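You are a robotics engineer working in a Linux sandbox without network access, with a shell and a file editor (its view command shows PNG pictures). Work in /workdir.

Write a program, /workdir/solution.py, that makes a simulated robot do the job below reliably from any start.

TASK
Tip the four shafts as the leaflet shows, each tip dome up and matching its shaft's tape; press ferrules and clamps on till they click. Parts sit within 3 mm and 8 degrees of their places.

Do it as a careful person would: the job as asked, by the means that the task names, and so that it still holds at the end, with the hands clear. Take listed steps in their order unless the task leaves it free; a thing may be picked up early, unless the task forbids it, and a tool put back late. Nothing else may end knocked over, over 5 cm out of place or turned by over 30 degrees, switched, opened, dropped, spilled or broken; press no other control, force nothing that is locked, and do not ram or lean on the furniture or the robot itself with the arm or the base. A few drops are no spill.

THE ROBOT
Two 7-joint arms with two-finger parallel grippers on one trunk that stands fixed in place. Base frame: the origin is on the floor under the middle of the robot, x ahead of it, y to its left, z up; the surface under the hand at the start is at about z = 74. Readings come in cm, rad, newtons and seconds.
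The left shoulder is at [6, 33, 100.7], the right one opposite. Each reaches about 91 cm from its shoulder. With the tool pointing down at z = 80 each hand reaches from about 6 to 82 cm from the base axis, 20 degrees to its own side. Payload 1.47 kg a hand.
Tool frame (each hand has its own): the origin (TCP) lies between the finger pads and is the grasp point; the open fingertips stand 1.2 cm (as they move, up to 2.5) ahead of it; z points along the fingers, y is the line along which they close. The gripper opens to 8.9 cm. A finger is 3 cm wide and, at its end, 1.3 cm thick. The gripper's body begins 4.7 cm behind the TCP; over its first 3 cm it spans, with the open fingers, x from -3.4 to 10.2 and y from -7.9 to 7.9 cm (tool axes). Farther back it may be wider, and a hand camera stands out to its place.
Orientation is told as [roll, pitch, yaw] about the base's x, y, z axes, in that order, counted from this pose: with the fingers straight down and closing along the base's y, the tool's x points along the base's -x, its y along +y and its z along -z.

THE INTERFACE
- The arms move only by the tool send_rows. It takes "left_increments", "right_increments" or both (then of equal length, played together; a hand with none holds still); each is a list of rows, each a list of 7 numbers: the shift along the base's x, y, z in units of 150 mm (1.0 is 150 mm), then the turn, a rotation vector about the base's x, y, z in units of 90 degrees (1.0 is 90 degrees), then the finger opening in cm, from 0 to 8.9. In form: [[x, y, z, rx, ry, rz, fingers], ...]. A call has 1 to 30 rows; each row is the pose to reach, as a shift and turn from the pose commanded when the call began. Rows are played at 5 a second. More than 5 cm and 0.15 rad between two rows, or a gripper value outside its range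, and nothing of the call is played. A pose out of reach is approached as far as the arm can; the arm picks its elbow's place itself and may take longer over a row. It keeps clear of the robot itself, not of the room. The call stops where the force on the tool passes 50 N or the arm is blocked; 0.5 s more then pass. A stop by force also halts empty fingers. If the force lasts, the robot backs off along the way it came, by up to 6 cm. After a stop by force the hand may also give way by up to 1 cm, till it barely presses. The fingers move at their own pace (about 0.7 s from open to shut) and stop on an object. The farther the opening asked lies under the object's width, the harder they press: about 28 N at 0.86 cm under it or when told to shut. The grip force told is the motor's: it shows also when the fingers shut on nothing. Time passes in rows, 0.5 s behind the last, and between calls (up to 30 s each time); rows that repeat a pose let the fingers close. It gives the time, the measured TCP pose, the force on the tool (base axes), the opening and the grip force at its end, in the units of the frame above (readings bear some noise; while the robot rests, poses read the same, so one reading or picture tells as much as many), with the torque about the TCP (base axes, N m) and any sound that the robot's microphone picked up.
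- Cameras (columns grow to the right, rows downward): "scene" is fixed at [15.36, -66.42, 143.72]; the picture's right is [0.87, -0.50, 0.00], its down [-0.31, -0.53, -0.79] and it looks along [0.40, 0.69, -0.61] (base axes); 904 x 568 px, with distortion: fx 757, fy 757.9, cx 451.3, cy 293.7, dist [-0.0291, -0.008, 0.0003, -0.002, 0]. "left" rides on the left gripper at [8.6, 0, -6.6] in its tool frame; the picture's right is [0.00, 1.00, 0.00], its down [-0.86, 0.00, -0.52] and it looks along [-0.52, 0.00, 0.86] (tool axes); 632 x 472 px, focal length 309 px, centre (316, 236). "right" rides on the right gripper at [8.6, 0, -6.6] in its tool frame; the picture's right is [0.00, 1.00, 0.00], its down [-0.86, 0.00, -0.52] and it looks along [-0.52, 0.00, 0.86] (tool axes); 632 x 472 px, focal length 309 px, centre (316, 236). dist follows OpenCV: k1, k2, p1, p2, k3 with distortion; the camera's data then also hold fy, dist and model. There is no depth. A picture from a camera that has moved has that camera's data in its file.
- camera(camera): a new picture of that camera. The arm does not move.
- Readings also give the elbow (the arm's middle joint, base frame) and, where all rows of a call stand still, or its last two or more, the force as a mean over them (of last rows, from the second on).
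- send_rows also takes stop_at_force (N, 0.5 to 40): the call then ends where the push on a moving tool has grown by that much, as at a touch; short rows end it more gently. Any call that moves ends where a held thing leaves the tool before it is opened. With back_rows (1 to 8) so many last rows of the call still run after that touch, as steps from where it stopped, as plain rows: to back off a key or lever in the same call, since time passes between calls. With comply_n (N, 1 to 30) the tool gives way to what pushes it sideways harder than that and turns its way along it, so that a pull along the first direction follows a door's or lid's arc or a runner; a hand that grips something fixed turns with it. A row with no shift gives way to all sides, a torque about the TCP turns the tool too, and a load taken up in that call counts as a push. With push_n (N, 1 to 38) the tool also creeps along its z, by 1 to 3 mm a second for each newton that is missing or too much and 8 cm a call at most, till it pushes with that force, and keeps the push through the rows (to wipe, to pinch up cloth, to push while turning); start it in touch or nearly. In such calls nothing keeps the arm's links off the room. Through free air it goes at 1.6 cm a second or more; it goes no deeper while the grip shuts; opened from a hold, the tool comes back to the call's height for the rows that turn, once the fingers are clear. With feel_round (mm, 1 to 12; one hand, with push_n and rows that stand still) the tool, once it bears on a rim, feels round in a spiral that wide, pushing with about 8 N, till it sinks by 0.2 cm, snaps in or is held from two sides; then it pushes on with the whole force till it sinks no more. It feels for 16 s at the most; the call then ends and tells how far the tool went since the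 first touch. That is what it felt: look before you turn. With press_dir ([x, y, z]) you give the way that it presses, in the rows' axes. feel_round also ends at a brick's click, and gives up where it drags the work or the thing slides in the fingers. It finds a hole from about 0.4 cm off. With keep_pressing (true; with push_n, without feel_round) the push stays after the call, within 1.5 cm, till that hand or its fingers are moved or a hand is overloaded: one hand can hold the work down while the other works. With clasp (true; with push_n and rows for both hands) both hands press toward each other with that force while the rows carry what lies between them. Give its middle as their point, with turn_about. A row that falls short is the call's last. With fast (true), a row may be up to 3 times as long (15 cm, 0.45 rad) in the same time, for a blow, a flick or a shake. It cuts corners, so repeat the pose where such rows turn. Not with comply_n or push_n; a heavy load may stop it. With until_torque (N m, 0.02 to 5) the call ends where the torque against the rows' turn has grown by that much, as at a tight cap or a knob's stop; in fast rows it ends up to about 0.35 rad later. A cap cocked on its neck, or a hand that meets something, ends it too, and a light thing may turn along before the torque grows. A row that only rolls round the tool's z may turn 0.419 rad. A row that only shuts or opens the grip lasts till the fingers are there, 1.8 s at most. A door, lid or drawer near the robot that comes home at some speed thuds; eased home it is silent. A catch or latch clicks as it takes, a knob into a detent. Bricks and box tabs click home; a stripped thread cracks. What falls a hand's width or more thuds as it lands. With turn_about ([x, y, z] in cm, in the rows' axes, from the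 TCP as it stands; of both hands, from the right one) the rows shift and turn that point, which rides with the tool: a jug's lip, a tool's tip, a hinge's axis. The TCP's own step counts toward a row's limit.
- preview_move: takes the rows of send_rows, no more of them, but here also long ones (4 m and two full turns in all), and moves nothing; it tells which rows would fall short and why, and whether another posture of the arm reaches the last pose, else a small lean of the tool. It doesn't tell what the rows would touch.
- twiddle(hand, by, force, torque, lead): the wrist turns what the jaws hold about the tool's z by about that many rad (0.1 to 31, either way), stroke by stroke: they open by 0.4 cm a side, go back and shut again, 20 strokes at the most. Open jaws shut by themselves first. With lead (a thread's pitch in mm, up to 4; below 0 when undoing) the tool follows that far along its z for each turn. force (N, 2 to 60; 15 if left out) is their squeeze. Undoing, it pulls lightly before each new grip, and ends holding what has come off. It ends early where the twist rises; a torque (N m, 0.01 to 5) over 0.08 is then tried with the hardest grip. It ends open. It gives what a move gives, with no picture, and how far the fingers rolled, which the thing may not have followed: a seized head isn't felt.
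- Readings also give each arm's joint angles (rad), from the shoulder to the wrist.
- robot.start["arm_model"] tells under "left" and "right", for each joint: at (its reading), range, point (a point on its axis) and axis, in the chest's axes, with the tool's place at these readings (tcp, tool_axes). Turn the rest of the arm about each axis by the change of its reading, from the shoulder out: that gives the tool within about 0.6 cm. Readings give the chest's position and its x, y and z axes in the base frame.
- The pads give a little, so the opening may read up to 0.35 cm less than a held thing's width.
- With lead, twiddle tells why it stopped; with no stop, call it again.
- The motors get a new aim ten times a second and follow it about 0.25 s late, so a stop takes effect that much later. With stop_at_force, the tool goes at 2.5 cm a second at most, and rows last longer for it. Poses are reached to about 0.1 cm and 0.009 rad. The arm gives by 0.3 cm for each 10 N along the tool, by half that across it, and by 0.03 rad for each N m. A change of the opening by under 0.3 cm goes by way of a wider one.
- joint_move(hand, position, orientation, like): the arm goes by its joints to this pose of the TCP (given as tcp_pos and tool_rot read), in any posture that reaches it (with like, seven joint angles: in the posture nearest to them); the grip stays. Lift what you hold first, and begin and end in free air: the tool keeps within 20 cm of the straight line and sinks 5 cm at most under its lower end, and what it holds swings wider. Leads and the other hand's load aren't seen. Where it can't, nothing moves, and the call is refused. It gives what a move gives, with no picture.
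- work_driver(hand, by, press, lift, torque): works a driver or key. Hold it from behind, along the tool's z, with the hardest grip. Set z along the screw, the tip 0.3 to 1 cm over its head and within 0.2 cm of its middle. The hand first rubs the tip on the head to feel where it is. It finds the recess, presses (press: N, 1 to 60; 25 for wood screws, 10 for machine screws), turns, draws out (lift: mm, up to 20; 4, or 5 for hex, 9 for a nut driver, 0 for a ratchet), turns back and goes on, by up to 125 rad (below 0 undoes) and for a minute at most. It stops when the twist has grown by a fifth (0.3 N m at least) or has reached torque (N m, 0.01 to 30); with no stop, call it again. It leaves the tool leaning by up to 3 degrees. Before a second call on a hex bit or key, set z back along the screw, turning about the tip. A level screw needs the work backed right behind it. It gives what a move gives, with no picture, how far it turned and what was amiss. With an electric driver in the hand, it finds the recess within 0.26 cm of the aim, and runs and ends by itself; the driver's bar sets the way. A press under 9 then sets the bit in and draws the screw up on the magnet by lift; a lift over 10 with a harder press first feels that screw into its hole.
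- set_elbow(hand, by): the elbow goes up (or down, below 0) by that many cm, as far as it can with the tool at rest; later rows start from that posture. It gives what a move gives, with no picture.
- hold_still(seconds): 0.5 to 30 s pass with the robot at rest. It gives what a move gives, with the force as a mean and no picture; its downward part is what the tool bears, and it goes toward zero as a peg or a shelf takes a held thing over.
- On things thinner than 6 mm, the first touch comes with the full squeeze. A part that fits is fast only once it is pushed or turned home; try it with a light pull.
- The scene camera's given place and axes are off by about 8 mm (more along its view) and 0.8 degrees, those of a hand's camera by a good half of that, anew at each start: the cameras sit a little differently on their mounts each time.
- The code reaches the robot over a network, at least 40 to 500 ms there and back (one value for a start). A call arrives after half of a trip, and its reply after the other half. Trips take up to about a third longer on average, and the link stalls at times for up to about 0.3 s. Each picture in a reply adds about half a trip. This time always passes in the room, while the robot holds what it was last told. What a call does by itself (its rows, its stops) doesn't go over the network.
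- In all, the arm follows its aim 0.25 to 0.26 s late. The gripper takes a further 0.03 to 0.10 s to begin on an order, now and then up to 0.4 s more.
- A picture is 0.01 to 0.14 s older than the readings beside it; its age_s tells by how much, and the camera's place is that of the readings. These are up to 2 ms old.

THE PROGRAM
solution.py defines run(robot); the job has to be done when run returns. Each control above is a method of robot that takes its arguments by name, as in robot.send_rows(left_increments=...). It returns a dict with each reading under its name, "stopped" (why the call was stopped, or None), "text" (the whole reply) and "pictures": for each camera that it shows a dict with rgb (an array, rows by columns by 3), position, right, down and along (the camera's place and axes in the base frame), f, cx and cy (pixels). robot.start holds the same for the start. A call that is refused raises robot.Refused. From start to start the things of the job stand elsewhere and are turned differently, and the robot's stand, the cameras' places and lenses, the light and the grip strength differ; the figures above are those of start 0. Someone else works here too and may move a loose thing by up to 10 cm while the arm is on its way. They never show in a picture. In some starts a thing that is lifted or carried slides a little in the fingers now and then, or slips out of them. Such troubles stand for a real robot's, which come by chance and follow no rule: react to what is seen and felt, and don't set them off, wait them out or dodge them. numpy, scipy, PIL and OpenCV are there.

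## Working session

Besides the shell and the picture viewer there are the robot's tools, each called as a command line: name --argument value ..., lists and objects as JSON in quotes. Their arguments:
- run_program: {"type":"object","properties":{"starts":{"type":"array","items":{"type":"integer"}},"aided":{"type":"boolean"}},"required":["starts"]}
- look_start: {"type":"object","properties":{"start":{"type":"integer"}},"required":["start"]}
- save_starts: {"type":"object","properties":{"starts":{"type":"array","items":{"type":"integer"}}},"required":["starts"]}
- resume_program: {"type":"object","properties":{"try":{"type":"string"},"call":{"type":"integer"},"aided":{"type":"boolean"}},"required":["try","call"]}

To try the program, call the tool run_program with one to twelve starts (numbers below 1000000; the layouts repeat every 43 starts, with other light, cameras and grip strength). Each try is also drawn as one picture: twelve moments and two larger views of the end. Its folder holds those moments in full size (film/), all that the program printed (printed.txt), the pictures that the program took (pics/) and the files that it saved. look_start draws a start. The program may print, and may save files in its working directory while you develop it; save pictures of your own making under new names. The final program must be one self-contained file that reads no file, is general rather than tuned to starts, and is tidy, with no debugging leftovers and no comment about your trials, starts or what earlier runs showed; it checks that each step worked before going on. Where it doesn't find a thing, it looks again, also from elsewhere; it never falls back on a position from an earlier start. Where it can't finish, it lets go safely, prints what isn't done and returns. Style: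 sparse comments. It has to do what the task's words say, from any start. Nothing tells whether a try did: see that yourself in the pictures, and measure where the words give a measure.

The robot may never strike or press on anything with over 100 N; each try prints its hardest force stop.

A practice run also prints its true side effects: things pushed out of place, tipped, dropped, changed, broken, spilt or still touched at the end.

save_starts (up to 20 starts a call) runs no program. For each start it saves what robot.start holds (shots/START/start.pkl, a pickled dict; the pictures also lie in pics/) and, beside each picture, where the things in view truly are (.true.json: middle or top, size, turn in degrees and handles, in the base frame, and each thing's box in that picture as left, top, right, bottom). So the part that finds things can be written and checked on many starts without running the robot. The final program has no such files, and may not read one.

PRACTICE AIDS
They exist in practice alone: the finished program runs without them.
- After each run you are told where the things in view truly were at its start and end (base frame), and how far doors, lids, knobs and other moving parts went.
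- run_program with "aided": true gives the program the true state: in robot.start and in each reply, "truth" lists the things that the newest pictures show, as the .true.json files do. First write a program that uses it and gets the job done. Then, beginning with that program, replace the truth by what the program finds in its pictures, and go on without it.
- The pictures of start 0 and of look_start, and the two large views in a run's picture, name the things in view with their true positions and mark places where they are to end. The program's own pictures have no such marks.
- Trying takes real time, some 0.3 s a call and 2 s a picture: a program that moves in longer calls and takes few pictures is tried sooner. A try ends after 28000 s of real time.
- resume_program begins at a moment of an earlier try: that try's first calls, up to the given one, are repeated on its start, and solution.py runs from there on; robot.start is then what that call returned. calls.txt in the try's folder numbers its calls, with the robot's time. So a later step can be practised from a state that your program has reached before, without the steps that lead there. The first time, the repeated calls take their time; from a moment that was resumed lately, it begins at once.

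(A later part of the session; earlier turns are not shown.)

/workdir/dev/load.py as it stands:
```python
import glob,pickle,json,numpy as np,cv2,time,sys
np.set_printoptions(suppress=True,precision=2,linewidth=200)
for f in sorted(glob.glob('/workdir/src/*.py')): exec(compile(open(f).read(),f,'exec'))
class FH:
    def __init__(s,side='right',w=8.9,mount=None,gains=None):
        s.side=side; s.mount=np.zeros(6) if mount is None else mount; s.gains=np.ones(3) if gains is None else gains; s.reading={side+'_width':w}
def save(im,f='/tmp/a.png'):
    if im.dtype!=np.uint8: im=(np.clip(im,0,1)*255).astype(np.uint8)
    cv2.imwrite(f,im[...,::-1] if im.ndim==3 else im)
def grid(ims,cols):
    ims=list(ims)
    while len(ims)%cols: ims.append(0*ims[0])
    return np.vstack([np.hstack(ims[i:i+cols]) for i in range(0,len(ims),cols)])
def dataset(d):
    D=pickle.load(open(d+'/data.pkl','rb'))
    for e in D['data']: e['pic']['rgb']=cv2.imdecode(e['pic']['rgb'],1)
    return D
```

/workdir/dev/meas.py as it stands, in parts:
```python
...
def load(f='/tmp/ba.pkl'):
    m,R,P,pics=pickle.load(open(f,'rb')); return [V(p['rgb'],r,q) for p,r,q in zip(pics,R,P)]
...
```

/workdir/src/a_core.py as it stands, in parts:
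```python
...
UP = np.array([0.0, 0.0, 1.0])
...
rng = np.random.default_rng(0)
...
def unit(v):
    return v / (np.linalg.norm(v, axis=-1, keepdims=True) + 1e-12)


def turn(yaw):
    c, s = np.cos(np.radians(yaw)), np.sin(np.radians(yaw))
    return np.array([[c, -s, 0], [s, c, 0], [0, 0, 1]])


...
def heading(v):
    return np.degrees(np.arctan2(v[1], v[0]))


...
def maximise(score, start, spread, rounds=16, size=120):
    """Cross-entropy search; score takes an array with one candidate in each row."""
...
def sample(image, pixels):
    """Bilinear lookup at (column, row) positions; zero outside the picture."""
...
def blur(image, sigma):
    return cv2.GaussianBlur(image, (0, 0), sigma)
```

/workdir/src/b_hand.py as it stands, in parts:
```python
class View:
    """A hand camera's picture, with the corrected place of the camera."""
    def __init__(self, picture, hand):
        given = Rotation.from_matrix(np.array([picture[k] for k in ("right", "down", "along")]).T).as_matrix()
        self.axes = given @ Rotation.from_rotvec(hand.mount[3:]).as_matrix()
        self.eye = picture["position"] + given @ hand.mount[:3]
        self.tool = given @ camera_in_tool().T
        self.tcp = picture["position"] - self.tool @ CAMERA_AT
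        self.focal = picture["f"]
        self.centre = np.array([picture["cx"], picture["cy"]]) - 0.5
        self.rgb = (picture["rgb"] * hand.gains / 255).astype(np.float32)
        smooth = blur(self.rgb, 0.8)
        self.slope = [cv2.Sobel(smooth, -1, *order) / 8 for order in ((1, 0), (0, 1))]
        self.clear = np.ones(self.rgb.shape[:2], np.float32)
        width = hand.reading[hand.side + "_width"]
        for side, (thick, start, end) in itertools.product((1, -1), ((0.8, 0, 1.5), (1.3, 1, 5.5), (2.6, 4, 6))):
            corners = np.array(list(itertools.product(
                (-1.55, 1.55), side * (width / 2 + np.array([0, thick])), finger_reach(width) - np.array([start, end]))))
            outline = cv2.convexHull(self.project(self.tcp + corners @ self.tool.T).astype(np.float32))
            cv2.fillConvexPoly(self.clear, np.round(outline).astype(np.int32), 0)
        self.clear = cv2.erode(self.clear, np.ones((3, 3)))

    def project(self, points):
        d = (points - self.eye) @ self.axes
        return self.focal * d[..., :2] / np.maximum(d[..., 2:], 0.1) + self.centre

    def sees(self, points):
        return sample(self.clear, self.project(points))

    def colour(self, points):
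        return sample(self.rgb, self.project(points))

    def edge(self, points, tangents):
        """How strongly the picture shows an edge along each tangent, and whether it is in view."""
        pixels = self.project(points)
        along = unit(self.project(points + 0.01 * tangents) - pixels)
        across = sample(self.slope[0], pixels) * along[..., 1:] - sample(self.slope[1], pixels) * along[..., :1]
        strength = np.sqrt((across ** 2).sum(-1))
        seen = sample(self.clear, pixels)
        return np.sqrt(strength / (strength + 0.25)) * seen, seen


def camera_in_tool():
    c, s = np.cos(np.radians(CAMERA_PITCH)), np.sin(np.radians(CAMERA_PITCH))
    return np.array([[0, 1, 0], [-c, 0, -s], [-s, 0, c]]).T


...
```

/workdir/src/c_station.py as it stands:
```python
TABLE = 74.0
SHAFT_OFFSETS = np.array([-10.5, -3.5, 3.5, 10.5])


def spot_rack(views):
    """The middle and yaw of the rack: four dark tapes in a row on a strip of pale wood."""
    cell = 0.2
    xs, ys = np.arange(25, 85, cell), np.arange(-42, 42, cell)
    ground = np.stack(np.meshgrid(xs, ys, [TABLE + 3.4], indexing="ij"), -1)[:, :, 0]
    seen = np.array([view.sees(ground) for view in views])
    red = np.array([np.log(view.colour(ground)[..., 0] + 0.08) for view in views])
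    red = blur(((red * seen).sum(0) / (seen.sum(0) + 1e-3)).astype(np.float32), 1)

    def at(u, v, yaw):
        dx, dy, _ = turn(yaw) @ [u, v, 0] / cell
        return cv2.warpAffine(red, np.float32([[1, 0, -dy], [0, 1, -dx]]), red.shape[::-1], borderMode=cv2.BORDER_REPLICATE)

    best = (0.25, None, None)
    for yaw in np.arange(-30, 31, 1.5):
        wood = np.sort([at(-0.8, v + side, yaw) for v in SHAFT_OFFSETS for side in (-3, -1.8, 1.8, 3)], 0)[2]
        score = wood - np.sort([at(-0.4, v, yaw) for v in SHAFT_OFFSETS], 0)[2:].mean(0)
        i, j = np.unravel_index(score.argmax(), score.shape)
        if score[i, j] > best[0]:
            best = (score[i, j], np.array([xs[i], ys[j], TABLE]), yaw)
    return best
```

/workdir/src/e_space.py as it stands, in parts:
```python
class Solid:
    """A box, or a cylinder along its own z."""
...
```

```bash
cd /workdir && python3 - <<'E'
exec(open('dev/load.py').read())
ims=[]
for s,name,new in ((1,'orange tip clamp',(22.1,-11.0)),(28,'white ferrule',(36.3,20.5)),(17,'white ferrule',(50.2,3.4))):
    D=dataset(glob.glob(f'runs/0[01][09]_start{s}')[0]); prev=None
    for k,e in enumerate(D['data']):
        th=e['truth']['things'] if isinstance(e['truth'],dict) else e['truth']
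        hit=[t for t in th if t['name']==name and np.hypot(*(np.array(t['centre'][:2])-new))<1.5]
        if hit:
            print(s,k,e['name'],e['pose'],'prev',D['data'][k-1]['pose'],hit[0]['centre'],hit[0]['tilt']); ims.append(e['pic']['rgb']); break
    else: print(s,'never in a picture')
save(grid(ims,3))
E
grep -h "^go" runs/010_start1/log.txt | cut -c1-50 | tail -8; grep -h "^go" runs/010_start28/log.txt | cut -c1-50 | tail -8
```

```text
1 27 ('close', 'white ferrule', (np.float64(30.3), np.float64(-3.0), np.float64(74.9))) [  29.43   -3.5    82.73 -150.     20.  ] prev [  48.38    7.03   86.24 -150.      0.  ] [22.1, -11.0, 75.1] 90
28 27 ('close', 'white ferrule', (np.float64(34.8), np.float64(14.7), np.float64(74.9))) [  33.93   14.2    82.73 -150.     20.  ] prev [  35.52  -14.67   82.83 -170.     20.  ] [36.3, 20.5, 74.7] 90
17 22 ('close', 'white ferrule', (np.float64(48.3), np.float64(8.9), np.float64(75.9))) [ 48.64   7.96  83.73 -70.    20.  ] prev [  47.43    8.4    83.73 -150.     20.  ] [50.2, 3.4, 75.9] 0
go [41.19 10.3  85.62  0.   10.  ] 54 None [0.517,
go [50.2   7.5  82.73  0.   20.  ] 54 None [0.508,
go [ 49.52   6.61  86.24 -70.     0.  ] 60 None [0
go [  48.38    7.03   86.24 -150.      0.  ] 59 No
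go [  29.43   -3.5    82.73 -150.     20.  ] 46 No
go [ 30.64  -3.94  82.73 -70.    20.  ] 43 None [0
go [31.3  -3.   82.73  0.   20.  ] 35 None [0.813,
go [ 34.     4.43  94.47 -90.   -24.  ] 42 None [0
go [  35.52  -14.67   82.83 -170.     20.  ] 43 No
go [  33.93   14.2    82.73 -150.     20.  ] 63 No
go [ 35.14  13.76  82.73 -70.    20.  ] 61 None [0
go [35.8  14.7  82.73  0.   20.  ] 53 None [0.747,
go [21.9  10.5  82.73  0.   20.  ] 44 None [0.815,
go [ 21.24   9.56  82.73 -70.    20.  ] 52 None [0
go [  20.03   10.     82.73 -150.     20.  ] 52 No
go [ 34.4   -5.17  94.47 -90.   -24.  ] 37 None [0
```

View /tmp/a.png

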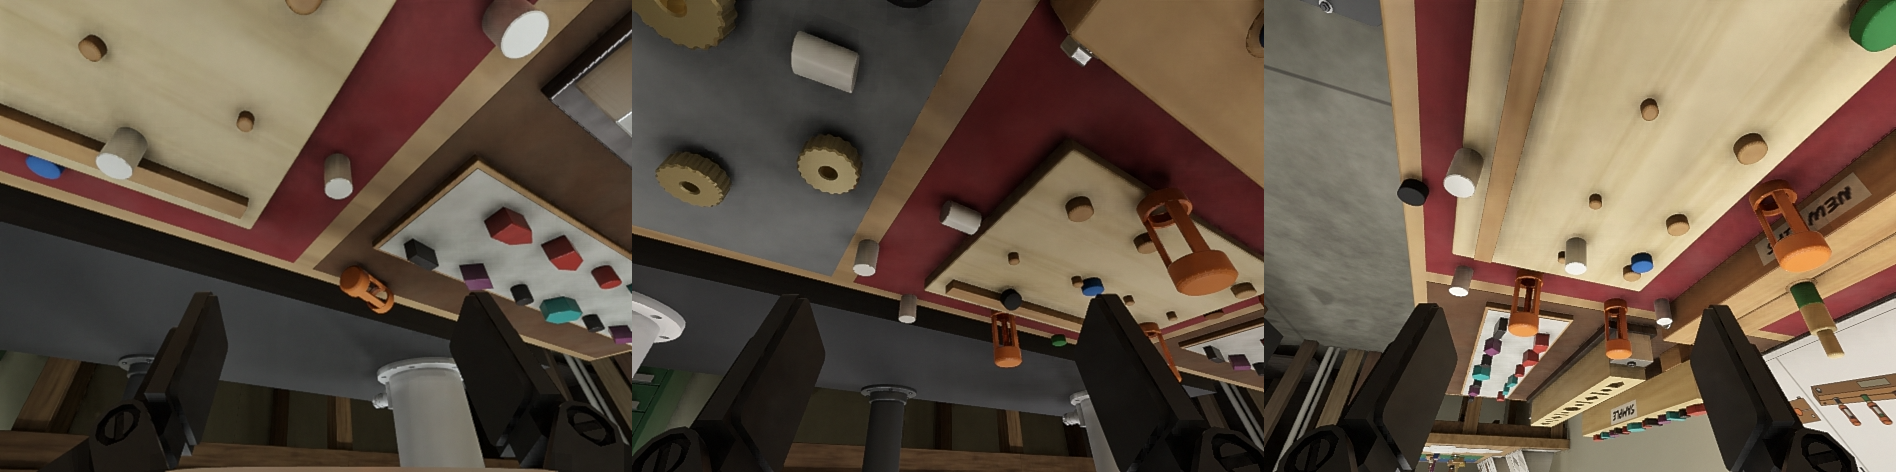

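```bash
cd /workdir && cat >> dev/load.py <<'E'
SETS={int(d.split('start')[1]):d for d in sorted(glob.glob('/workdir/runs/009_*')+glob.glob('/workdir/runs/010_*'))}
def true_rack(D):
    O=D['rack'][1]; return np.array([round((O[0]-4.3)/5)*5+4.3,round(O[1]/5)*5,74])
def things(e): return e['truth']['things'] if isinstance(e['truth'],dict) else e['truth']
E
cat > /tmp/t.py <<'E'
exec(open('dev/load.py').read())
for s,d in sorted(SETS.items()):
    D=dataset(d); O=true_rack(D); h=FH(mount=D['mount']); B=[];M=[]
    g=lambda us,vs,z:np.array([[u,v,z] for u in us for v in vs])+O
    bp=g(np.arange(-16.5,-7,.5),np.arange(-10,10,.5),1); mp=g(np.arange(4.5,8,.5),np.arange(-13,13,.5),0)
    for e in D['data']:
        v=View(e['pic'],h)
        for P,out in ((bp,B),(mp,M)):
            ok=v.sees(P)>.99
            out.append(np.median(v.colour(P)[ok],0)*255 if ok.sum()>40 else np.full(3,np.nan))
    B=np.array(B);M=np.array(M)
    print(s,'board',np.nanmedian(B[3:9],0),'mat',np.nanmedian(M[3:9],0),'G per view',B[:16,1].round().astype(int).clip(0), 'R/B sd',np.nanstd(B[:,0]/B[:,2]).round(3))
E
python3 /tmp/t.py 2>/dev/null
```

```text
1 board [174.17 163.48 131.77] mat [114.53  53.77  52.38] G per view [166 161 175 165 133 167 162 179 161 148 174 184 118 120 144 126] R/B sd 0.044
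2 board [180.4  152.79 116.54] mat [118.92  49.32  46.76] G per view [153 143 151 154 137 151 160 154 152 125 137 150 160 154 133 134] R/B sd 0.062
3 board [191.95 164.5  125.54] mat [118.75  50.39  46.57] G per view [168 184 173 159 153 175 177 170 153 123 152 159 166 156 147 144] R/B sd 0.045
7 board [186.43 167.35 130.89] mat [122.87  61.88  53.57] G per view [153 144 156 179 154 176 163 161 172 140 152 158 119 148 178 174] R/B sd 0.043
8 board [195.33 169.37 132.94] mat [139.67  61.56  57.15] G per view [175 175 168 182 157 157 192 190 157 169 177 161 196 179 174 170] R/B sd 0.039
11 board [190.3  175.72 142.53] mat [126.48  57.8   57.82] G per view [173 152 146 182 140 169 176 176 180 149 151 179 170 180 157 169] R/B sd 0.038
13 board [187.6  169.29 129.02] mat [125.33  58.08  52.16] G per view [179 181 187 161 166 172 161 173 178 161 183 179 143 151 150 148] R/B sd 0.054
14 board [212.96 184.66 143.27] mat [144.23  73.67  58.85] G per view [183 179 190 184 166 183 185 202 188 185 202 209 137 181 188   0] R/B sd 0.086
15 board [170.31 159.95 122.83] mat [111.55  52.73  49.15] G per view [172 157 157 172 148 156 159 171 161 143 145 142 154 146 136 148] R/B sd 0.036
17 board [213.45 196.9  158.39] mat [139.63  64.28  62.49] G per view [222 205 211 191 180 188 203 208 203 169 168 167 199 203 186 170] R/B sd 0.034
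19 board [181.74 169.01 136.54] mat [119.06  63.15  55.25] G per view [160 161 160 188 163 176 165 163 173 168 178 194 179 173 157 166] R/B sd 0.029
23 board [185.67 167.33 130.43] mat [123.6   55.39  53.66] G per view [163 161 169 164 164 168 169 172 166 144 162 173 120 140 161 157] R/B sd 0.055
27 board [177.27 164.41 130.27] mat [120.78  55.24  53.96] G per view [171 160 141 158 138 155 170 183 188 148 159 148 165 189 177 154] R/B sd 0.037
28 board [169.68 150.83 117.23] mat [106.97  49.59  46.33] G per view [129 132 136 167 127 151 148 155 150 126 130 135 115 139 141   0] R/B sd 0.042
```

```bash
cd /workdir && cat >> dev/load.py <<'E'
def prepared(s):
    D=dataset(SETS[s]); O=true_rack(D); h=FH(mount=D['mount'])
    bp=np.array([[u,v,1] for u in np.arange(-16.5,-7,.5) for v in np.arange(-10,10,.5)])+O
    vs=[View(e['pic'],h) for e in D['data'] if e['name']=='survey']
    h.gains=np.array([.73,.66,.52])/np.median(np.vstack([v.colour(bp)[v.sees(bp)>.99] for v in vs]),0)
    for e in D['data']: e['v']=View(e['pic'],h)
    D['O']=O; D['survey']=[e['v'] for e in D['data'] if e['name']=='survey']; D['over']=[e['v'] for e in D['data'] if e['name']=='over']
    T={}
    for e in D['data'][:9]:
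        for t in things(e):
            if t['name'].endswith(('cue tip','ferrule','tip clamp')): T[(t['name'],tuple(t['centre']))]=t
    D['parts']=list(T.values())
    for t in D['parts']: t['kind']=t['name'].split()[0] if 'cue' in t['name'] else t['name'].split()[-1]; t['close']=[e['v'] for e in D['data'] if e['name']==('close',t['name'],tuple(t['centre']))]
    return D
E
cat > /tmp/t.py <<'E'
exec(open('dev/load.py').read())
S={}; r=np.random.default_rng(0)
for s in SETS:
    D=prepared(s); O=D['O']
    for t in D['parts']:
        c=np.array(t['centre']); k=t['kind']
        if k=='clamp':
            if t['tilt']>5: continue
            P=c+[0,0,1.8]+r.uniform(-1,1,(14,3))*[.6,.6,.4]
        else: P=c+r.uniform(-1,1,(14,3))*[.38,.38,.6 if k=='ferrule' and t['tilt']<5 else .2]
        for v in D['survey']+t['close']: S.setdefault(k,[]).append(v.colour(P)[v.sees(P)>.99])
    P=O+np.c_[r.uniform(-23.5,8,3000),r.uniform(-16.5,16.5,3000),np.zeros(3000)]
    C=np.array([t['centre'] for t in D['parts']])
    for v in D['survey']:
        far=np.linalg.norm(v.project(P)[:,None]-v.project(C),axis=2).min(1)>32
        S.setdefault('bg',[]).append(v.colour(P)[(v.sees(P)>.99)&far])
S={k:np.vstack(v) for k,v in S.items()}; pickle.dump(S,open('/tmp/S.pkl','wb'))
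col=dict(bg=(120,120,120),clamp=(255,150,0),ferrule=(255,255,255),blue=(60,120,255),green=(0,255,0),brown=(255,0,0),black=(255,0,255))
im=np.zeros((700,2100,3),np.uint8)
for k in col:
    L=np.log(S[k][r.permutation(len(S[k]))[:60000 if k=='bg' else 1200]]+.04); a=L[:,0]-L[:,1]; b=L[:,1]-L[:,2]; l=L[:,0]
    for j,(x,y) in enumerate(((a,b),(a,l/2+1),(b,l/2+1))):
        X=((x+.8)*350).astype(int).clip(0,698)+700*j; Y=(699-(y+.7)*350).astype(int).clip(0,698)
        im[Y,X]=col[k]
        if k!='bg': im[Y+1,X]=col[k]; im[Y,X+1]=col[k]
for j in range(3):
    for t in np.arange(-.5,1.1,.5):
        cv2.putText(im,f'{t}',(int((t+.8)*350)+700*j,695),0,.4,(255,255,0)); cv2.putText(im,f'{t if j==0 else (t-1)*2}',(700*j+2,int(699-(t+.7)*350)),0,.4,(255,255,0))
save(im)
E
python3 /tmp/t.py
```

```text
(no output)
```

View /tmp/a.png

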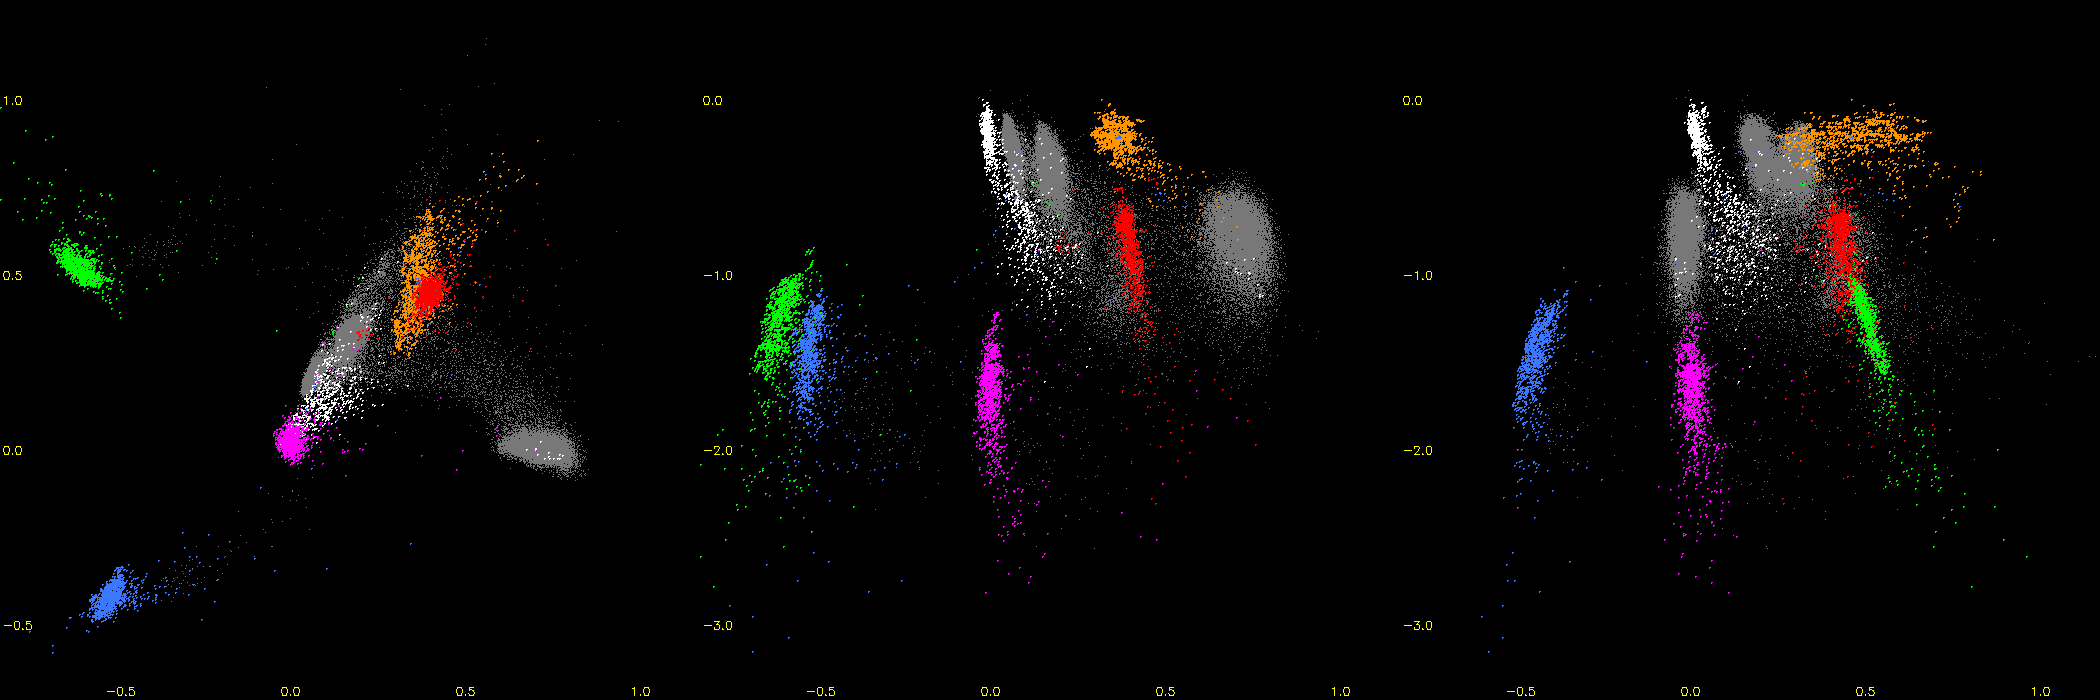

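```bash
cd /workdir && python3 - <<'E'
s=open('src/b_hand.py').read()
i=s.index('    def edge(self'); j=s.index('def camera_in_tool')
s=s[:i]+'''    def likeness(self, kind):
        """How much each pixel looks like a part of this kind, from 0 to 1."""
        if kind not in self.likenesses:
            red, green, blue = np.log(blur(self.rgb, 0.6) + 0.04).transpose(2, 0, 1)
            self.likenesses[kind] = COLOURS[kind](red - green, green - blue, red).astype(np.float32)
        return self.likenesses[kind]

    def match(self, contour, kind=None, slip=0.0):
        """For each candidate contour: how well the picture bears it out, and how much of it shows."""
        points, steps, outward = contour
        pixels = self.project(points)
        along = (self.project(points + 0.01 * steps) - pixels) * 100
        length = np.sqrt((along ** 2).sum(-1))
        across = along[..., ::-1] * [1, -1] / (length[..., None] + 1e-9)
        pixels = pixels + slip
        weight = length * sample(self.clear, pixels)
        slope = sample(self.slope[0], pixels) * across[..., :1] + sample(self.slope[1], pixels) * across[..., 1:]
        slope = np.sqrt((slope ** 2).sum(-1))
        value = np.sqrt(slope / (slope + 0.25))
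        if kind:
            image, out = self.likeness(kind), across * outward[..., None]
            value += 0.15 * sum(sample(image, pixels - gap * out) - sample(image, pixels + gap * out) for gap in (1.3, 3.5))
        return (value * weight).sum(-1), weight.sum(-1)


'''+s[j:]
s=s.replace("        smooth = blur(self.rgb, 0.8)\n","        self.likenesses = {}\n        smooth = blur(self.rgb, 0.8)\n")
s='''def ramp(x, zero, one):
    return np.clip((x - zero) / (one - zero), 0, 1)


# By log(red / green), log(green / blue) and log(red), once the board's wood has this colour:
BOARD_COLOUR = np.array([0.73, 0.66, 0.52])
COLOURS = {
    "ferrule": lambda a, b, red: ramp(b - 0.6 * a, 0.14, 0.06) * ramp(a, 0.4, 0.25) * ramp(red, -1.5, -0.5),
    "clamp": lambda a, b, red: ramp(a, 0.24, 0.32) * ramp(b, 0.18, 0.28) * ramp(red + 1.6 * a, -0.05, 0.15),
    "blue": lambda a, b, red: ramp(a, -0.05, -0.3) * ramp(b, -0.05, -0.25),
    "green": lambda a, b, red: ramp(a, -0.05, -0.3) * ramp(b, 0.15, 0.35),
    "black": lambda a, b, red: ramp(red, -1.0, -1.35) * ramp(np.hypot(a, b), 0.45, 0.2),
    "brown": lambda a, b, red: ramp(a, 0.27, 0.35) * ramp(a, 0.7, 0.55) * ramp(b, 0.22, 0.34) * ramp(red + 1.6 * a, 0.25, 0.05)}
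TIP_COLOURS = ("blue", "brown", "green", "black")


'''+s
open('src/b_hand.py','w').write(s)
E
cat > src/c_shapes.py <<'E'
class Shape:
    """A round body. Rims are (radius, height, facing), walls (radius, from, to); a rim that faces
    neither way is only a line round the body."""

    def __init__(self, radius, half, rims=None, walls=None):
        self.radius, self.half = radius, half
        self.rims = rims or [(radius, half, 1), (radius, -half, -1)]
        self.walls = walls or [(radius, -half, half)]

    def contour(self, eye, centres, axes):
        """Points on the edges seen from eye, steps along them, and which side is outside (0: neither)."""
        height = ((eye - centres) * axes).sum(1, keepdims=True)
        level = eye - centres - height * axes
        toward = unit(level)[:, None]
        beside = np.cross(axes[:, None], toward)
        centres, axes, pieces = centres[:, None], axes[:, None], []
        share = np.linspace(-1, 1, 21)[1::2]

        def graze(radius):
            return np.arccos(np.minimum(1, radius / (np.linalg.norm(level, axis=1, keepdims=True) + 1e-9)))

        def spoke(angle):
            return np.cos(angle)[..., None] * toward + np.sin(angle)[..., None] * beside

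        for radius, at, facing in self.rims:
            near, open_to_eye = graze(radius), facing * (height - at) > 0
            arcs = [(near * share, near, facing * ~open_to_eye)]
            if facing:
                arcs.append((np.pi + (np.pi - near) * share, (np.pi - near) * open_to_eye, facing * open_to_eye))
            for k, (angle, span, outline) in enumerate(arcs):
                pieces.append((centres + at * axes + radius * spoke(angle), spoke(angle + np.pi / 2) * (0.2 * radius * span[..., None]),
                               outline * np.ones_like(angle) * (-1 if k == 0 else -1)))
        for (radius, low, high), side in itertools.product(self.walls, (1, -1)):
            at = low + (high - low) * (np.arange(5)[:, None] + 0.5) / 5
            points = centres + at * axes + radius * spoke(side * graze(radius))
            pieces.append((points, axes * np.full((5, 1), (high - low) / 5), np.full(points.shape[:2], -side)))
        return [np.concatenate(column, 1) for column in zip(*pieces)]


FERRULE = Shape(0.64, 0.935)
TIP = Shape(0.69, 0.33)
DOME = 0.13
CLAMP = Shape(1.06, 2.3, [(1.02, 2.26, 1), (1.06, 1.2, 0), (1.06, -1.5, 0), (1.06, -2.3, -1)], [(1.06, 1.2, 2.2), (1.06, -2.3, -1.5)])
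SHAFT = Shape(0.64, 0, [(0.39, 7.1, 1), (0.64, 5.7, 0), (0.64, 4.2, 0), (0.64, 3.0, 0)], [(0.39, 6.2, 7.1), (0.64, 3.0, 5.7)])


def shape_of(kind):
    return {"ferrule": FERRULE, "clamp": CLAMP}.get(kind, TIP)


def agreement(views, contour_for, kind=None):
    sums = np.sum([view.match(contour_for(view), kind) for view in views], 0)
    return sums[0] / (sums[1] + 20)


def shape_score(views, shape, centres, axes=UP, kind=None):
    axes = unit(axes) + 0 * centres
    return agreement(views, lambda view: shape.contour(view.eye, centres, axes), kind)
E
git mv -k src/c_station.py src/d_station.py 2>/dev/null; mv src/c_station.py src/d_station.py 2>/dev/null
cat >> dev/load.py <<'E'
def draw(v,shape,c,a=UP,size=200,R=None,label='',extra=()):
    P,T,o=shape.contour(v.eye,np.array([c],float),unit(np.array([a],float))); P,T,o=P[0],T[0],o[0]; ok=np.linalg.norm(T,axis=1)>1e-6
    u=v.project(P[ok]); t=unit(v.project(P[ok]+.01*T[ok])-u); n=t[:,::-1]*[1,-1]*o[ok][:,None]
    m=(u.min(0)+u.max(0))/2; r=R or (u.max(0)-u.min(0)).max()/2*1.35+3; k=size/2/r
    im=cv2.warpAffine((np.clip(v.rgb,0,1)**.8*255).astype(np.uint8),np.array([[k,0,size/2-k*m[0]],[0,k,size/2-k*m[1]]]),(size,size),flags=cv2.INTER_CUBIC)
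    for q,d in zip((u-m)*k+size/2,n):
        cv2.line(im,tuple(np.round(q).astype(int)),tuple(np.round(q+4*d).astype(int)),(0,255,255))
    cv2.putText(im,label,(2,12),0,.42,(255,255,0)); return im
E
python3 - <<'E'
exec(open('dev/load.py').read())
D=prepared(27); ims=[]
for t in D['parts']:
    if t['close'] and t['tilt']<5: ims+=[draw(v,shape_of(t['kind']),t['centre']) for v in t['close'][:2]]
ims.append(draw(D['survey'][3],FERRULE,[37.6,-12.4,74.64],[0,1,0])); ims.append(draw(D['survey'][4],FERRULE,[37.6,-12.4,74.64],[0,-1,0]))
save(grid(ims,5))
E
```

```text
(no output)
```

View /tmp/a.png

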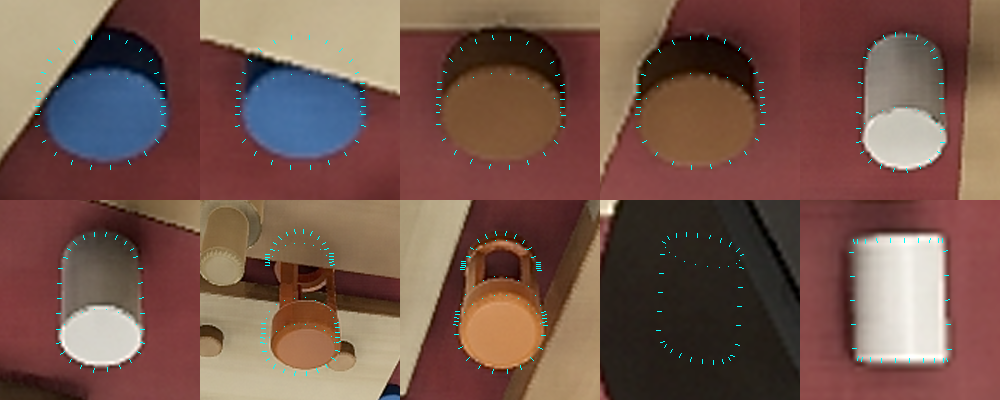

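```bash
cd /workdir && sed -i 's/outline \* np.ones_like(angle) \* (-1 if k == 0 else -1)/-outline * np.ones_like(angle)/; s/for k, (angle, span, outline) in enumerate(arcs):/for angle, span, outline in arcs:/' src/c_shapes.py && mv src/e_space.py src/d_space.py && mv src/d_station.py src/e_station.py && python3 - <<'E'
s=open('src/e_station.py').read()
s=s.replace('''SHAFT_OFFSETS = np.array([-10.5, -3.5, 3.5, 10.5])
''','''SHAFT_OFFSETS = np.array([-10.5, -3.5, 3.5, 10.5])
RACK_HALF = np.array([3.1, 15.0, 1.5])
BOARD_HALF = np.array([7.0, 10.8, 0.5])
RIDGE_AT, RIDGE_HALF = np.array([-5.0, 0.0, 1.35]), np.array([0.6, 10.0, 0.35])
PEGS = [(np.array([u, v, 1.3]), radius) for u, radius in ((-0.2, 0.33), (4.8, 0.6)) for v in (-8.1, -2.7, 2.7, 8.1)]
''')
s=s.replace("    return best\n","    return best[1:]\n")
s+='''

def rim_of(half, count):
    """Points round the top of a box, and the steps between them."""
    corners = np.array([[-1, -1, 1], [1, -1, 1], [1, 1, 1], [-1, 1, 1]]) * half
    steps = (np.roll(corners, -1, 0) - corners) / count
    return (corners + steps * (np.arange(count) + 0.5)[:, None, None]).reshape(-1, 3), np.tile(steps, (count, 1))


def placed(points, poses):
    """The points under each of the poses (x, y, z, yaw)."""
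    return np.einsum("sij,pj->spi", Rotation.from_euler("z", poses[:, 3:], degrees=True).as_matrix(), points) + poses[:, None, :3]


class Station:
    """The rack with its shafts, the loose board before it and the leaflet behind it."""

    def __init__(self, views, middle, yaw):
        def in_row(poses):
            feet = placed(np.outer(SHAFT_OFFSETS, [0, 1, 0]), poses)
            return shape_score(views, SHAFT, feet.reshape(-1, 3)).reshape(-1, 4).mean(1)

        pose, self.quality = max((maximise(in_row, [*middle, yaw], [0.25, 0.25, 0.15, 0.7], 12) for _ in range(2)), key=lambda fit: fit[1])
        self.middle, self.axes, self.table = pose[:3], turn(pose[3]), pose[2]
        self.shafts = placed(np.outer(SHAFT_OFFSETS, [0, 1, 0]), pose[None])[0]
        self.board = np.array([*self.point(-13.1, 0), pose[3]])
        self.leaflet = 8.0

    def point(self, u, v, height=0.0):
        return self.middle + self.axes @ [u, v, height]

    def local(self, points):
        return (points - self.middle) @ self.axes

    def on_board(self, point):
        return self.board[:3] + turn(self.board[3]) @ point

    def fit_board(self, views):
        rim, rim_steps = rim_of(BOARD_HALF, 16)
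        ridge, ridge_steps = rim_of(RIDGE_HALF, 8)
        rim = rim + [0, 0, BOARD_HALF[2]]
        points, steps = np.vstack([rim, ridge + RIDGE_AT]), np.vstack([rim_steps, ridge_steps])
        outward = unit(np.cross(rim_steps, UP))
        greens = [blur(view.rgb[..., 1], 2) for view in views]

        def contrast(poses):
            total = 0
            for (view, green), gap in itertools.product(zip(views, greens), (0.3, 1.0, 2.0)):
                inside, outside = (view.project(placed(rim + side * gap * outward, poses)) for side in (-1, 1))
                seen = sample(view.clear, inside) * sample(view.clear, outside)
                total = total + (seen * (sample(green, inside) - sample(green, outside))).mean(1)
            return total

        def edges(poses):
            contour = placed(points, poses), placed(steps, poses * [0, 0, 0, 1]), None
            return agreement(views, lambda view: contour)

        rough, _ = max((maximise(contrast, self.board, [reach, 2 * reach, 0, 4 * reach], 12) for reach in (0.5, 2)), key=lambda fit: fit[1])
        self.board, _ = maximise(edges, rough, [0.15, 0.15, 0, 0.6], 12)

    def fit_leaflet(self, views):
        """How far behind the shafts the white of the leaflet begins."""
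        back = np.arange(7, 12, 0.2)
        ground = np.array([[self.point(u, v) for v in range(-14, 15, 2)] for u in back])
        seen = sum(view.sees(ground) for view in views) + 1e-3
        white = sum(view.sees(ground) * sample(view.likeness("ferrule"), view.project(ground)) for view in views) / seen
        self.leaflet = back[np.argmax(np.append((white > 0.5).sum(1)[:-1] >= 3, True))] - 0.4

    def read_tapes(self, views):
        fits = np.zeros((4, 4))
        for (k, foot), view in itertools.product(enumerate(self.shafts), views):
            level = (view.eye - foot) * [1, 1, 0]
            tape = foot + 0.64 * unit(level) + np.outer([3.4, 3.6, 3.8], UP)
            if np.linalg.norm(level) > 0.4 * (view.eye - foot)[2]:
                fits[k] += [(view.sees(tape) * sample(view.likeness(colour), view.project(tape))).sum() for colour in TIP_COLOURS]
        order = max(itertools.permutations(range(4)), key=lambda order: fits[range(4), order].sum())
        self.tapes = [TIP_COLOURS[k] for k in order]
        self.tape_fits = fits

    def board_solids(self):
        axes = turn(self.board[3])
        return ([Solid(self.on_board([0, 0, BOARD_HALF[2]]), BOARD_HALF, axes), Solid(self.on_board(RIDGE_AT), RIDGE_HALF, axes)]
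                + [Solid(self.on_board(at), [radius, radius, 0.3], rounded=True) for at, radius in PEGS])

    def fixed_solids(self):
        leaning = self.axes @ Rotation.from_euler("y", 30, degrees=True).as_matrix()
        return ([Solid(self.point(0, 0, -5), [60, 80, 5], self.axes), Solid(self.point(0, 0, RACK_HALF[2]), RACK_HALF, self.axes),
                 Solid(self.point(self.leaflet, 0) + leaning @ [5, 0, 15.5], [5, 70, 15.5], leaning)]
                + [Solid(self.point(-3.3, v, 1.5), [0.3, 0.6, 0.6], self.axes) for v in (-13.6, 13.6)])
'''
open('src/e_station.py','w').write(s)
E
cat > /tmp/t.py <<'E'
exec(open('dev/load.py').read())
for s in sorted(SETS):
    D=prepared(s); t=time.time(); V=D['survey']
    S=Station(V,*D['rack'][1:]); S.fit_board(V); S.fit_leaflet(V); S.read_tapes(V)
    print(s,round(S.quality,3),S.middle-D['O'],round(heading(S.axes[:,0]),2),'board',S.board-[*D['O'],0],'leaf',round(S.leaflet,1),[c[:3] for c in S.tapes],np.sort(S.tape_fits,1)[:,2:].round(0).ravel(),round(time.time()-t,1))
E
python3 /tmp/t.py
```

```text
1 0.475 [-0.11  0.04 -0.08] -0.17 board [-13.27   0.13  -0.08   0.11] leaf 11.4 ['bla', 'gre', 'bro', 'blu'] [ 0.  8.  0. 12.  0. 12.  0.  8.] 5.5
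2 0.464 [-0.14 -0.02 -0.17] -0.06 board [-13.29   0.07  -0.17  -0.02] leaf 10.0 ['bla', 'gre', 'bro', 'blu'] [ 0. 10.  0.  9.  0. 12.  2.  6.] 4.5
3 0.484 [-0.    0.08  0.04] 0.05 board [-13.04   0.06   0.04   0.23] leaf 10.6 ['bla', 'gre', 'bro', 'blu'] [ 0. 10.  0. 12.  0. 12.  1.  8.] 4.8
7 0.484 [0.03 0.04 0.05] -0.07 board [-12.99   0.07   0.05   0.19] leaf 11.4 ['bla', 'gre', 'bro', 'blu'] [ 0.  9.  0. 11.  0. 12.  1.  8.] 3.6
8 0.445 [-0.03 -0.07 -0.13] -0.01 board [-13.21  -0.07  -0.13  -0.03] leaf 11.4 ['bla', 'gre', 'bro', 'blu'] [ 0.  7.  0.  8.  0. 12.  3.  7.] 3.7
11 0.484 [-0.05 -0.05 -0.16] -0.24 board [-13.19   0.01  -0.16   0.04] leaf 10.8 ['bla', 'gre', 'bro', 'blu'] [ 0. 11.  0. 12.  0. 12.  0.  9.] 4.0
13 0.472 [ 0.05 -0.06 -0.01] -0.15 board [-13.06   0.    -0.01   0.05] leaf 11.4 ['bla', 'gre', 'bro', 'blu'] [ 0.  7.  0. 12.  0. 12.  1.  5.] 3.6
14 0.446 [ 0.06 -0.06 -0.11] -0.21 board [-13.06  -0.02  -0.11  -0.03] leaf 11.4 ['bla', 'gre', 'bro', 'blu'] [ 0.  9.  0. 11.  0. 12.  2.  7.] 4.4
15 0.481 [-0.02 -0.02 -0.06] -0.24 board [-13.09   0.01  -0.06  -0.03] leaf 11.4 ['bla', 'gre', 'bro', 'blu'] [ 0. 10.  0. 12.  0. 12.  1.  8.] 3.4
17 0.47 [-0.05  0.05 -0.06] -0.14 board [-14.26   0.3   -0.06  -0.67] leaf 11.4 ['bla', 'gre', 'bro', 'blu'] [ 0.  8.  0. 11.  0. 12.  2.  7.] 3.7
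19 0.458 [-0.01 -0.06 -0.02] 0.05 board [-13.06  -0.04  -0.02  -0.04] leaf 11.4 ['bla', 'gre', 'bro', 'blu'] [ 0. 10.  0. 12.  0. 12.  1.  7.] 3.2
23 0.451 [ 0.   -0.08 -0.13] -0.34 board [-13.16   0.11  -0.13   0.04] leaf 11.4 ['bla', 'gre', 'bro', 'blu'] [ 0.  8.  0. 11.  0. 11.  2.  6.] 4.6
27 0.503 [ 0.01  0.03 -0.05] -0.14 board [-13.08   0.1   -0.05   0.12] leaf 11.4 ['bla', 'gre', 'bro', 'blu'] [ 0. 10.  0. 12.  0. 12.  1.  8.] 3.8
28 0.471 [ 0.03 -0.08 -0.06] 0.05 board [-13.    -0.09  -0.06   0.03] leaf 11.4 ['bla', 'gre', 'bro', 'blu'] [ 0. 10.  0.  9.  0. 12.  0.  8.] 4.3
```

```bash
cd /workdir && cat > src/f_parts.py <<'E'
class Part:
    """A loose part. Its axis points to the end that belongs on top, where that is known."""

    def __init__(self, kind, centre, axis, score):
        self.kind, self.centre, self.axis, self.score = kind, centre, axis, score
        self.shape = shape_of(kind)
        self.known_way = False

    @property
    def lean(self):
        return np.degrees(np.arccos(np.clip(self.axis[2], -1, 1)))

    def solid(self):
        side = unit(np.cross(self.axis, [0.6, 0.8, 0.1]))
        half = [self.shape.radius, self.shape.radius, self.shape.half + (DOME if self.shape is TIP else 0)]
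        return Solid(self.centre, half, np.column_stack([side, np.cross(self.axis, side), self.axis]), rounded=True)


def drop(shape, axes):
    """How far below its middle a body reaches."""
    return shape.half * np.abs(axes[..., 2]) + shape.radius * np.hypot(axes[..., 0], axes[..., 1])


def find_seeds(views, station, kind, count):
    """The places where the views agree on a blob of the part's colour, strongest first."""
    cell, size = 0.2, shape_of(kind).radius
    us, vs, heights = np.arange(-26, station.leaflet + 0.6, cell), np.arange(-30, 30, cell), np.arange(0.5, 5.8, 0.4)
    grid = station.middle + np.stack(np.meshgrid(heights, us, vs, indexing="ij"), -1)[..., [1, 2, 0]] @ station.axes.T
    total = seen = 0
    for view in views:
        both = sample(np.dstack([view.likeness(kind) * view.clear, view.clear]), view.project(grid))
        total, seen = total + both[..., 0], seen + both[..., 1]
    mean = (total / np.maximum(seen, 2.5)).astype(np.float32)
    strength = np.array([blur(level, 0.4 * size / cell) - blur(level, 1.6 * size / cell) for level in mean])
    for foot in station.shafts:
        strength[np.linalg.norm((grid - foot)[..., :2], axis=-1) < 1.3] = 0
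    seeds = []
    while len(seeds) < count and strength.max() > 0.1:
        seeds.append(grid.reshape(-1, 3)[strength.argmax()])
        strength[:, np.linalg.norm((grid[0] - seeds[-1])[..., :2], axis=-1) < 1.8 * size] = 0
    return seeds


def fit_part(views, station, kind, seed):
    """The pose of a part near the seed that best explains the views."""
    shape, levels = shape_of(kind), station.table + np.array([0, 1, 1.65, 3])
    views = [view for view in views if view.sees(seed) > 0.5]
    if len(views) < 2:
        return Part(kind, seed, UP, 0.0)

    def score(poses):
        hover = np.abs((poses[:, 2] - drop(shape, unit(poses[:, 3:])))[:, None] - levels).min(1)
        return shape_score(views, shape, poses[:, :3], poses[:, 3:], kind) - 0.08 * np.clip(hover - 0.1, 0, 0.4)

    axes = rng.standard_normal((900, 3))
    axes[:150] *= [0, 0, 1]
    axes[150:500] *= [1, 1, 0]
    axes = unit(axes)
    slide = rng.uniform(-1, 1, (len(axes), 1)) * max(shape.half - 0.3, 0.3)
    poses = np.hstack([seed + slide * axes + 0.15 * rng.standard_normal(axes.shape), axes])
    scores, fits = score(poses), []
    for _ in range(3):
        start = poses[scores.argmax()]
        fits.append(maximise(score, start, [0.15, 0.15, 0.2] + [0.1 / shape.half ** 0.7] * 3, 9, 70))
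        scores[poses[:, 3:] @ start[3:] * (1 if shape is CLAMP else np.sign(poses[:, 3:] @ start[3:])) > 0.85] = -1
    pose, value = max(fits, key=lambda fit: fit[1])
    pose, value = maximise(score, [*pose[:3], *unit(pose[3:])], [0.05] * 6, 7, 70)
    return Part(kind, pose[:3], unit(pose[3:]), value)
E
cat > /tmp/t.py <<'E'
exec(open('dev/load.py').read())
def one(s):
    D=prepared(s); t=time.time(); V=D['survey']; out=[]
    S=Station(V,*D['rack'][1:]); S.fit_board(V); S.fit_leaflet(V); R={}
    for kind,n in (('ferrule',4),('clamp',4),('blue',1),('green',1),('black',1),('brown',1)):
        seeds=find_seeds(V,S,kind,n+4); P=[fit_part(V,S,kind,c) for c in seeds]; R[kind]=(seeds,P)
        T=[q for q in D['parts'] if q['kind']==kind]; good=[];bad=[]
        for k,p in enumerate(P):
            m=[q for q in T if np.linalg.norm(q['centre']-p.centre)<1]
            if m:
                e=np.linalg.norm(m[0]['centre']-p.centre); dl=abs(min(p.lean,180-p.lean)-min(m[0]['tilt'],180-m[0]['tilt']))
                good.append(f"{p.score:.2f}"+(f"(e{e:.2f} t{m[0]['tilt']}/{p.lean:.0f})" if e>.25 or dl>10 else '')+(f'#{k}' if k>=n else '')); m[0]['hit']=1
            else: bad.append((round(p.score,2),S.local(p.centre).round(0)))
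        out.append(f"{kind[:3]} {' '.join(good)}"+(' MISS' if not all(q.get('hit') for q in T) else '')+(' !%s%s'%max(bad,key=lambda b:b[0]) if bad else ''))
    return f"{s} {time.time()-t:.0f}s "+' | '.join(out)
from multiprocessing import Pool
cv2.setNumThreads(1)
with Pool(2) as p:
    for r in p.imap(one,sorted(SETS)): print(r)
E
OMP_NUM_THREADS=1 python3 /tmp/t.py
```

```text
1 35s fer 0.60 0.59 0.62 0.60(e0.33 t0/173) !0.51[12. 10.  1.] | cla 0.52 0.47 0.47(e0.42 t0/173) 0.51(e0.29 t0/175) 0.37(e0.94 t0/148)#5 0.44(e0.94 t0/147)#7 !0.4[-4.  0.  2.] | blu 0.58 !0.43[-0. 10.  4.] | gre 0.62(e0.18 t0/14) 0.60(e0.19 t0/19)#2 !0.44[ 0. -3.  2.] | bla 0.47(e0.25 t0/22) !0.47[ 3. 19.  1.] | bro 0.62(e0.19 t0/164) !0.33[-3.  4.  2.]
2 33s fer 0.66 0.65 0.64 0.62(e0.26 t0/176) !0.39[11. 10.  2.] | cla 0.54(e0.32 t0/179) 0.53(e0.29 t0/179) 0.49 0.48 0.41(e0.98 t0/27)#5 0.51(e0.36 t0/176)#7 !0.38[-23. -13.   3.] | blu 0.51(e0.44 t40/10) !0.43[-0. 10.  4.] | gre 0.59(e0.26 t0/6) 0.59(e0.25 t0/7)#1 !0.33[-11.   9.   5.] | bla 0.60 !0.46[-4. 19.  1.] | bro 0.54 !0.42[-11. -18.   1.]
3 31s fer 0.66 0.62(e0.26 t0/6) 0.68 0.63 !0.61[ -3. -19.   4.] | cla 0.53 0.47 0.52 0.43(e0.62 t90/90) 0.53#4 !0.42[ -7. -15.   2.] | blu 0.64(e0.12 t0/166) !0.41[-0. 10.  4.] | gre 0.55 !0.45[ 0. -4.  2.] | bla 0.58(e0.07 t0/11) !0.56[-4. 19.  1.] | bro 0.52(e0.31 t0/6) !0.4[-14.  -1.   2.]
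7 28s fer 0.62 0.66 0.73 0.67 !0.57[ -3. -19.   4.] | cla 0.56 0.55(e0.35 t0/179) 0.51 0.47(e0.36 t0/9) !0.44[ -7. -16.   3.] | blu 0.67 !0.45[-0. 10.  3.] | gre 0.57 0.47(e0.57 t180/47)#1 !0.42[-0. -3.  3.] | bla 0.52 !0.53[-16. -20.   1.] | bro 0.53 !0.37[-3.  3.  2.]
8 27s fer 0.60 0.55 0.59 0.71 !0.35[12.  6.  3.] | cla 0.55(e0.56 t0/13) 0.50 0.48(e0.30 t39/142) 0.50(e0.27 t0/8) 0.46#4 0.53(e0.52 t0/167)#5 !0.33[-22.  16.  -0.] | blu 0.56 !0.35[-7. 14.  7.] | gre 0.54 !0.37[ -6. -10.   2.] | bla 0.55(e0.24 t0/169) !0.46[ 3. 19.  1.] | bro 0.44(e0.33 t0/175) !0.39[-12. -18.   1.]
11 40s fer 0.61 0.70 0.69 0.63#4 !0.51[12.  8.  1.] | cla 0.57 0.52(e0.26 t0/1) 0.54 0.45 !0.43[ -6. -16.   2.] | blu 0.62(e0.34 t0/173) !0.43[-0. 10.  3.] | gre 0.62 !0.47[ 0. -4.  3.] | bla 0.61 !0.52[-16. -21.   1.] | bro 0.47(e0.31 t0/177) !0.32[  4. -21.   1.]
13 34s fer 0.63 0.64 0.72 0.55 0.71#5 !0.61[ -3. -19.   3.] | cla 0.53 0.47 0.46(e0.26 t0/6) 0.44 !0.4[-13. -16.   3.] | blu 0.60(e0.06 t0/15) 0.58(e0.04 t0/11)#1 0.58(e0.10 t0/169)#4 !0.4[-0. 10.  4.] | gre 0.61 !0.44[ 0. -4.  2.] | bla 0.67(e0.09 t0/10) !0.54[ 4. 20.  1.] | bro 0.63 !0.37[-3. 14.  2.]
14 37s fer 0.58 0.55 0.58 0.60(e0.29 t0/16)#7 !0.54[ -3. -19.   4.] | cla 0.52 0.52 0.50 0.52 !0.34[-3. 16.  0.] | blu 0.49 !0.42[-0. 10.  4.] | gre 0.56 0.44(e0.33 t0/78)#1 !0.42[ 0. -3.  2.] | bla 0.52 !0.5[-16. -21.   1.] | bro 0.44 !0.38[-11. -18.   1.]
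15 33s fer 0.65 0.68 0.63 0.67 !0.57[ -3. -19.   4.] | cla 0.54 0.52 0.49 0.48 0.46#4 0.45(e0.62 t0/161)#6 !0.37[-23.  14.   1.] | blu 0.60 !0.44[-0. 10.  4.] | gre 0.61 !0.45[ 0. -4.  3.] | bla 0.53 !0.51[-16. -20.   2.] | bro 0.61 !0.42[-11. -18.   1.]
17 36s fer 0.59 0.65 0.68 0.66 !0.41[12.  8.  2.] | cla 0.50 0.51 0.51 0.50(e0.30 t0/8) 0.42(e0.92 t0/146)#7 !0.41[ -7. -16.   2.] | blu 0.63 !0.42[-0. 10.  4.] | gre 0.57(e0.14 t0/10) !0.34[-11.   9.   6.] | bla 0.52 !0.52[-16. -20.   1.] | bro 0.50 !0.36[  6. -21.   1.]
19 35s fer 0.61 0.62 0.65 MISS !0.28[12.  1.  5.] | cla 0.50 0.49 0.49(e0.28 t0/0) 0.54#4 !0.46[-17. -18.   1.] | blu 0.58 0.50(e0.17 t0/114)#3 !0.41[-0. 10.  4.] | gre 0.56 0.44(e0.26 t0/110)#1 !0.44[ 0. -4.  3.] | bla 0.68 !0.53[-16. -21.   1.] | bro 0.45 !0.35[-3.  4.  2.]
23 30s fer 0.66 0.56 0.69 0.59 0.69#5 !0.59[ -3. -19.   4.] | cla 0.54 0.53 0.54 0.51(e0.46 t0/7) !0.38[-22.  16.   1.] | blu 0.54(e0.24 t180/27) !0.43[-0. 10.  4.] | gre 0.56(e0.35 t0/1) 0.45(e0.17 t0/98)#3 !0.44[-0. -3.  4.] | bla 0.57(e0.26 t0/175) !0.51[-16. -21.   1.] | bro 0.44 !0.37[-3. 14.  2.]
27 30s fer 0.71 0.66 0.72 0.64 0.72#4 !0.61[ -3. -19.   4.] | cla 0.57 0.56 0.54(e0.32 t0/179) 0.51(e0.28 t0/1) !0.43[-11. -16.   2.] | blu 0.59 !0.46[-12. -11.   1.] | gre 0.61 0.52(e0.31 t90/147)#2 !0.34[-19.   9.   3.] | bla 0.63 !0.53[-16. -21.   1.] | bro 0.52 !0.36[  6. -19.   2.]
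28 25s fer 0.65 0.74 0.60 0.74#7 MISS !0.3[12.  2.  5.] | cla 0.54 0.55 0.55(e0.30 t0/179) 0.51#4 0.41(e0.75 t0/13)#6 !0.42[ -9. -17.   1.] | blu 0.65 !0.4[-0. 10.  4.] | gre 0.57 !0.43[-0. -4.  4.] | bla 0.59(e0.28 t37/21) !0.53[-16. -20.   1.] | bro 0.48 !0.41[-12. -18.   1.]
```

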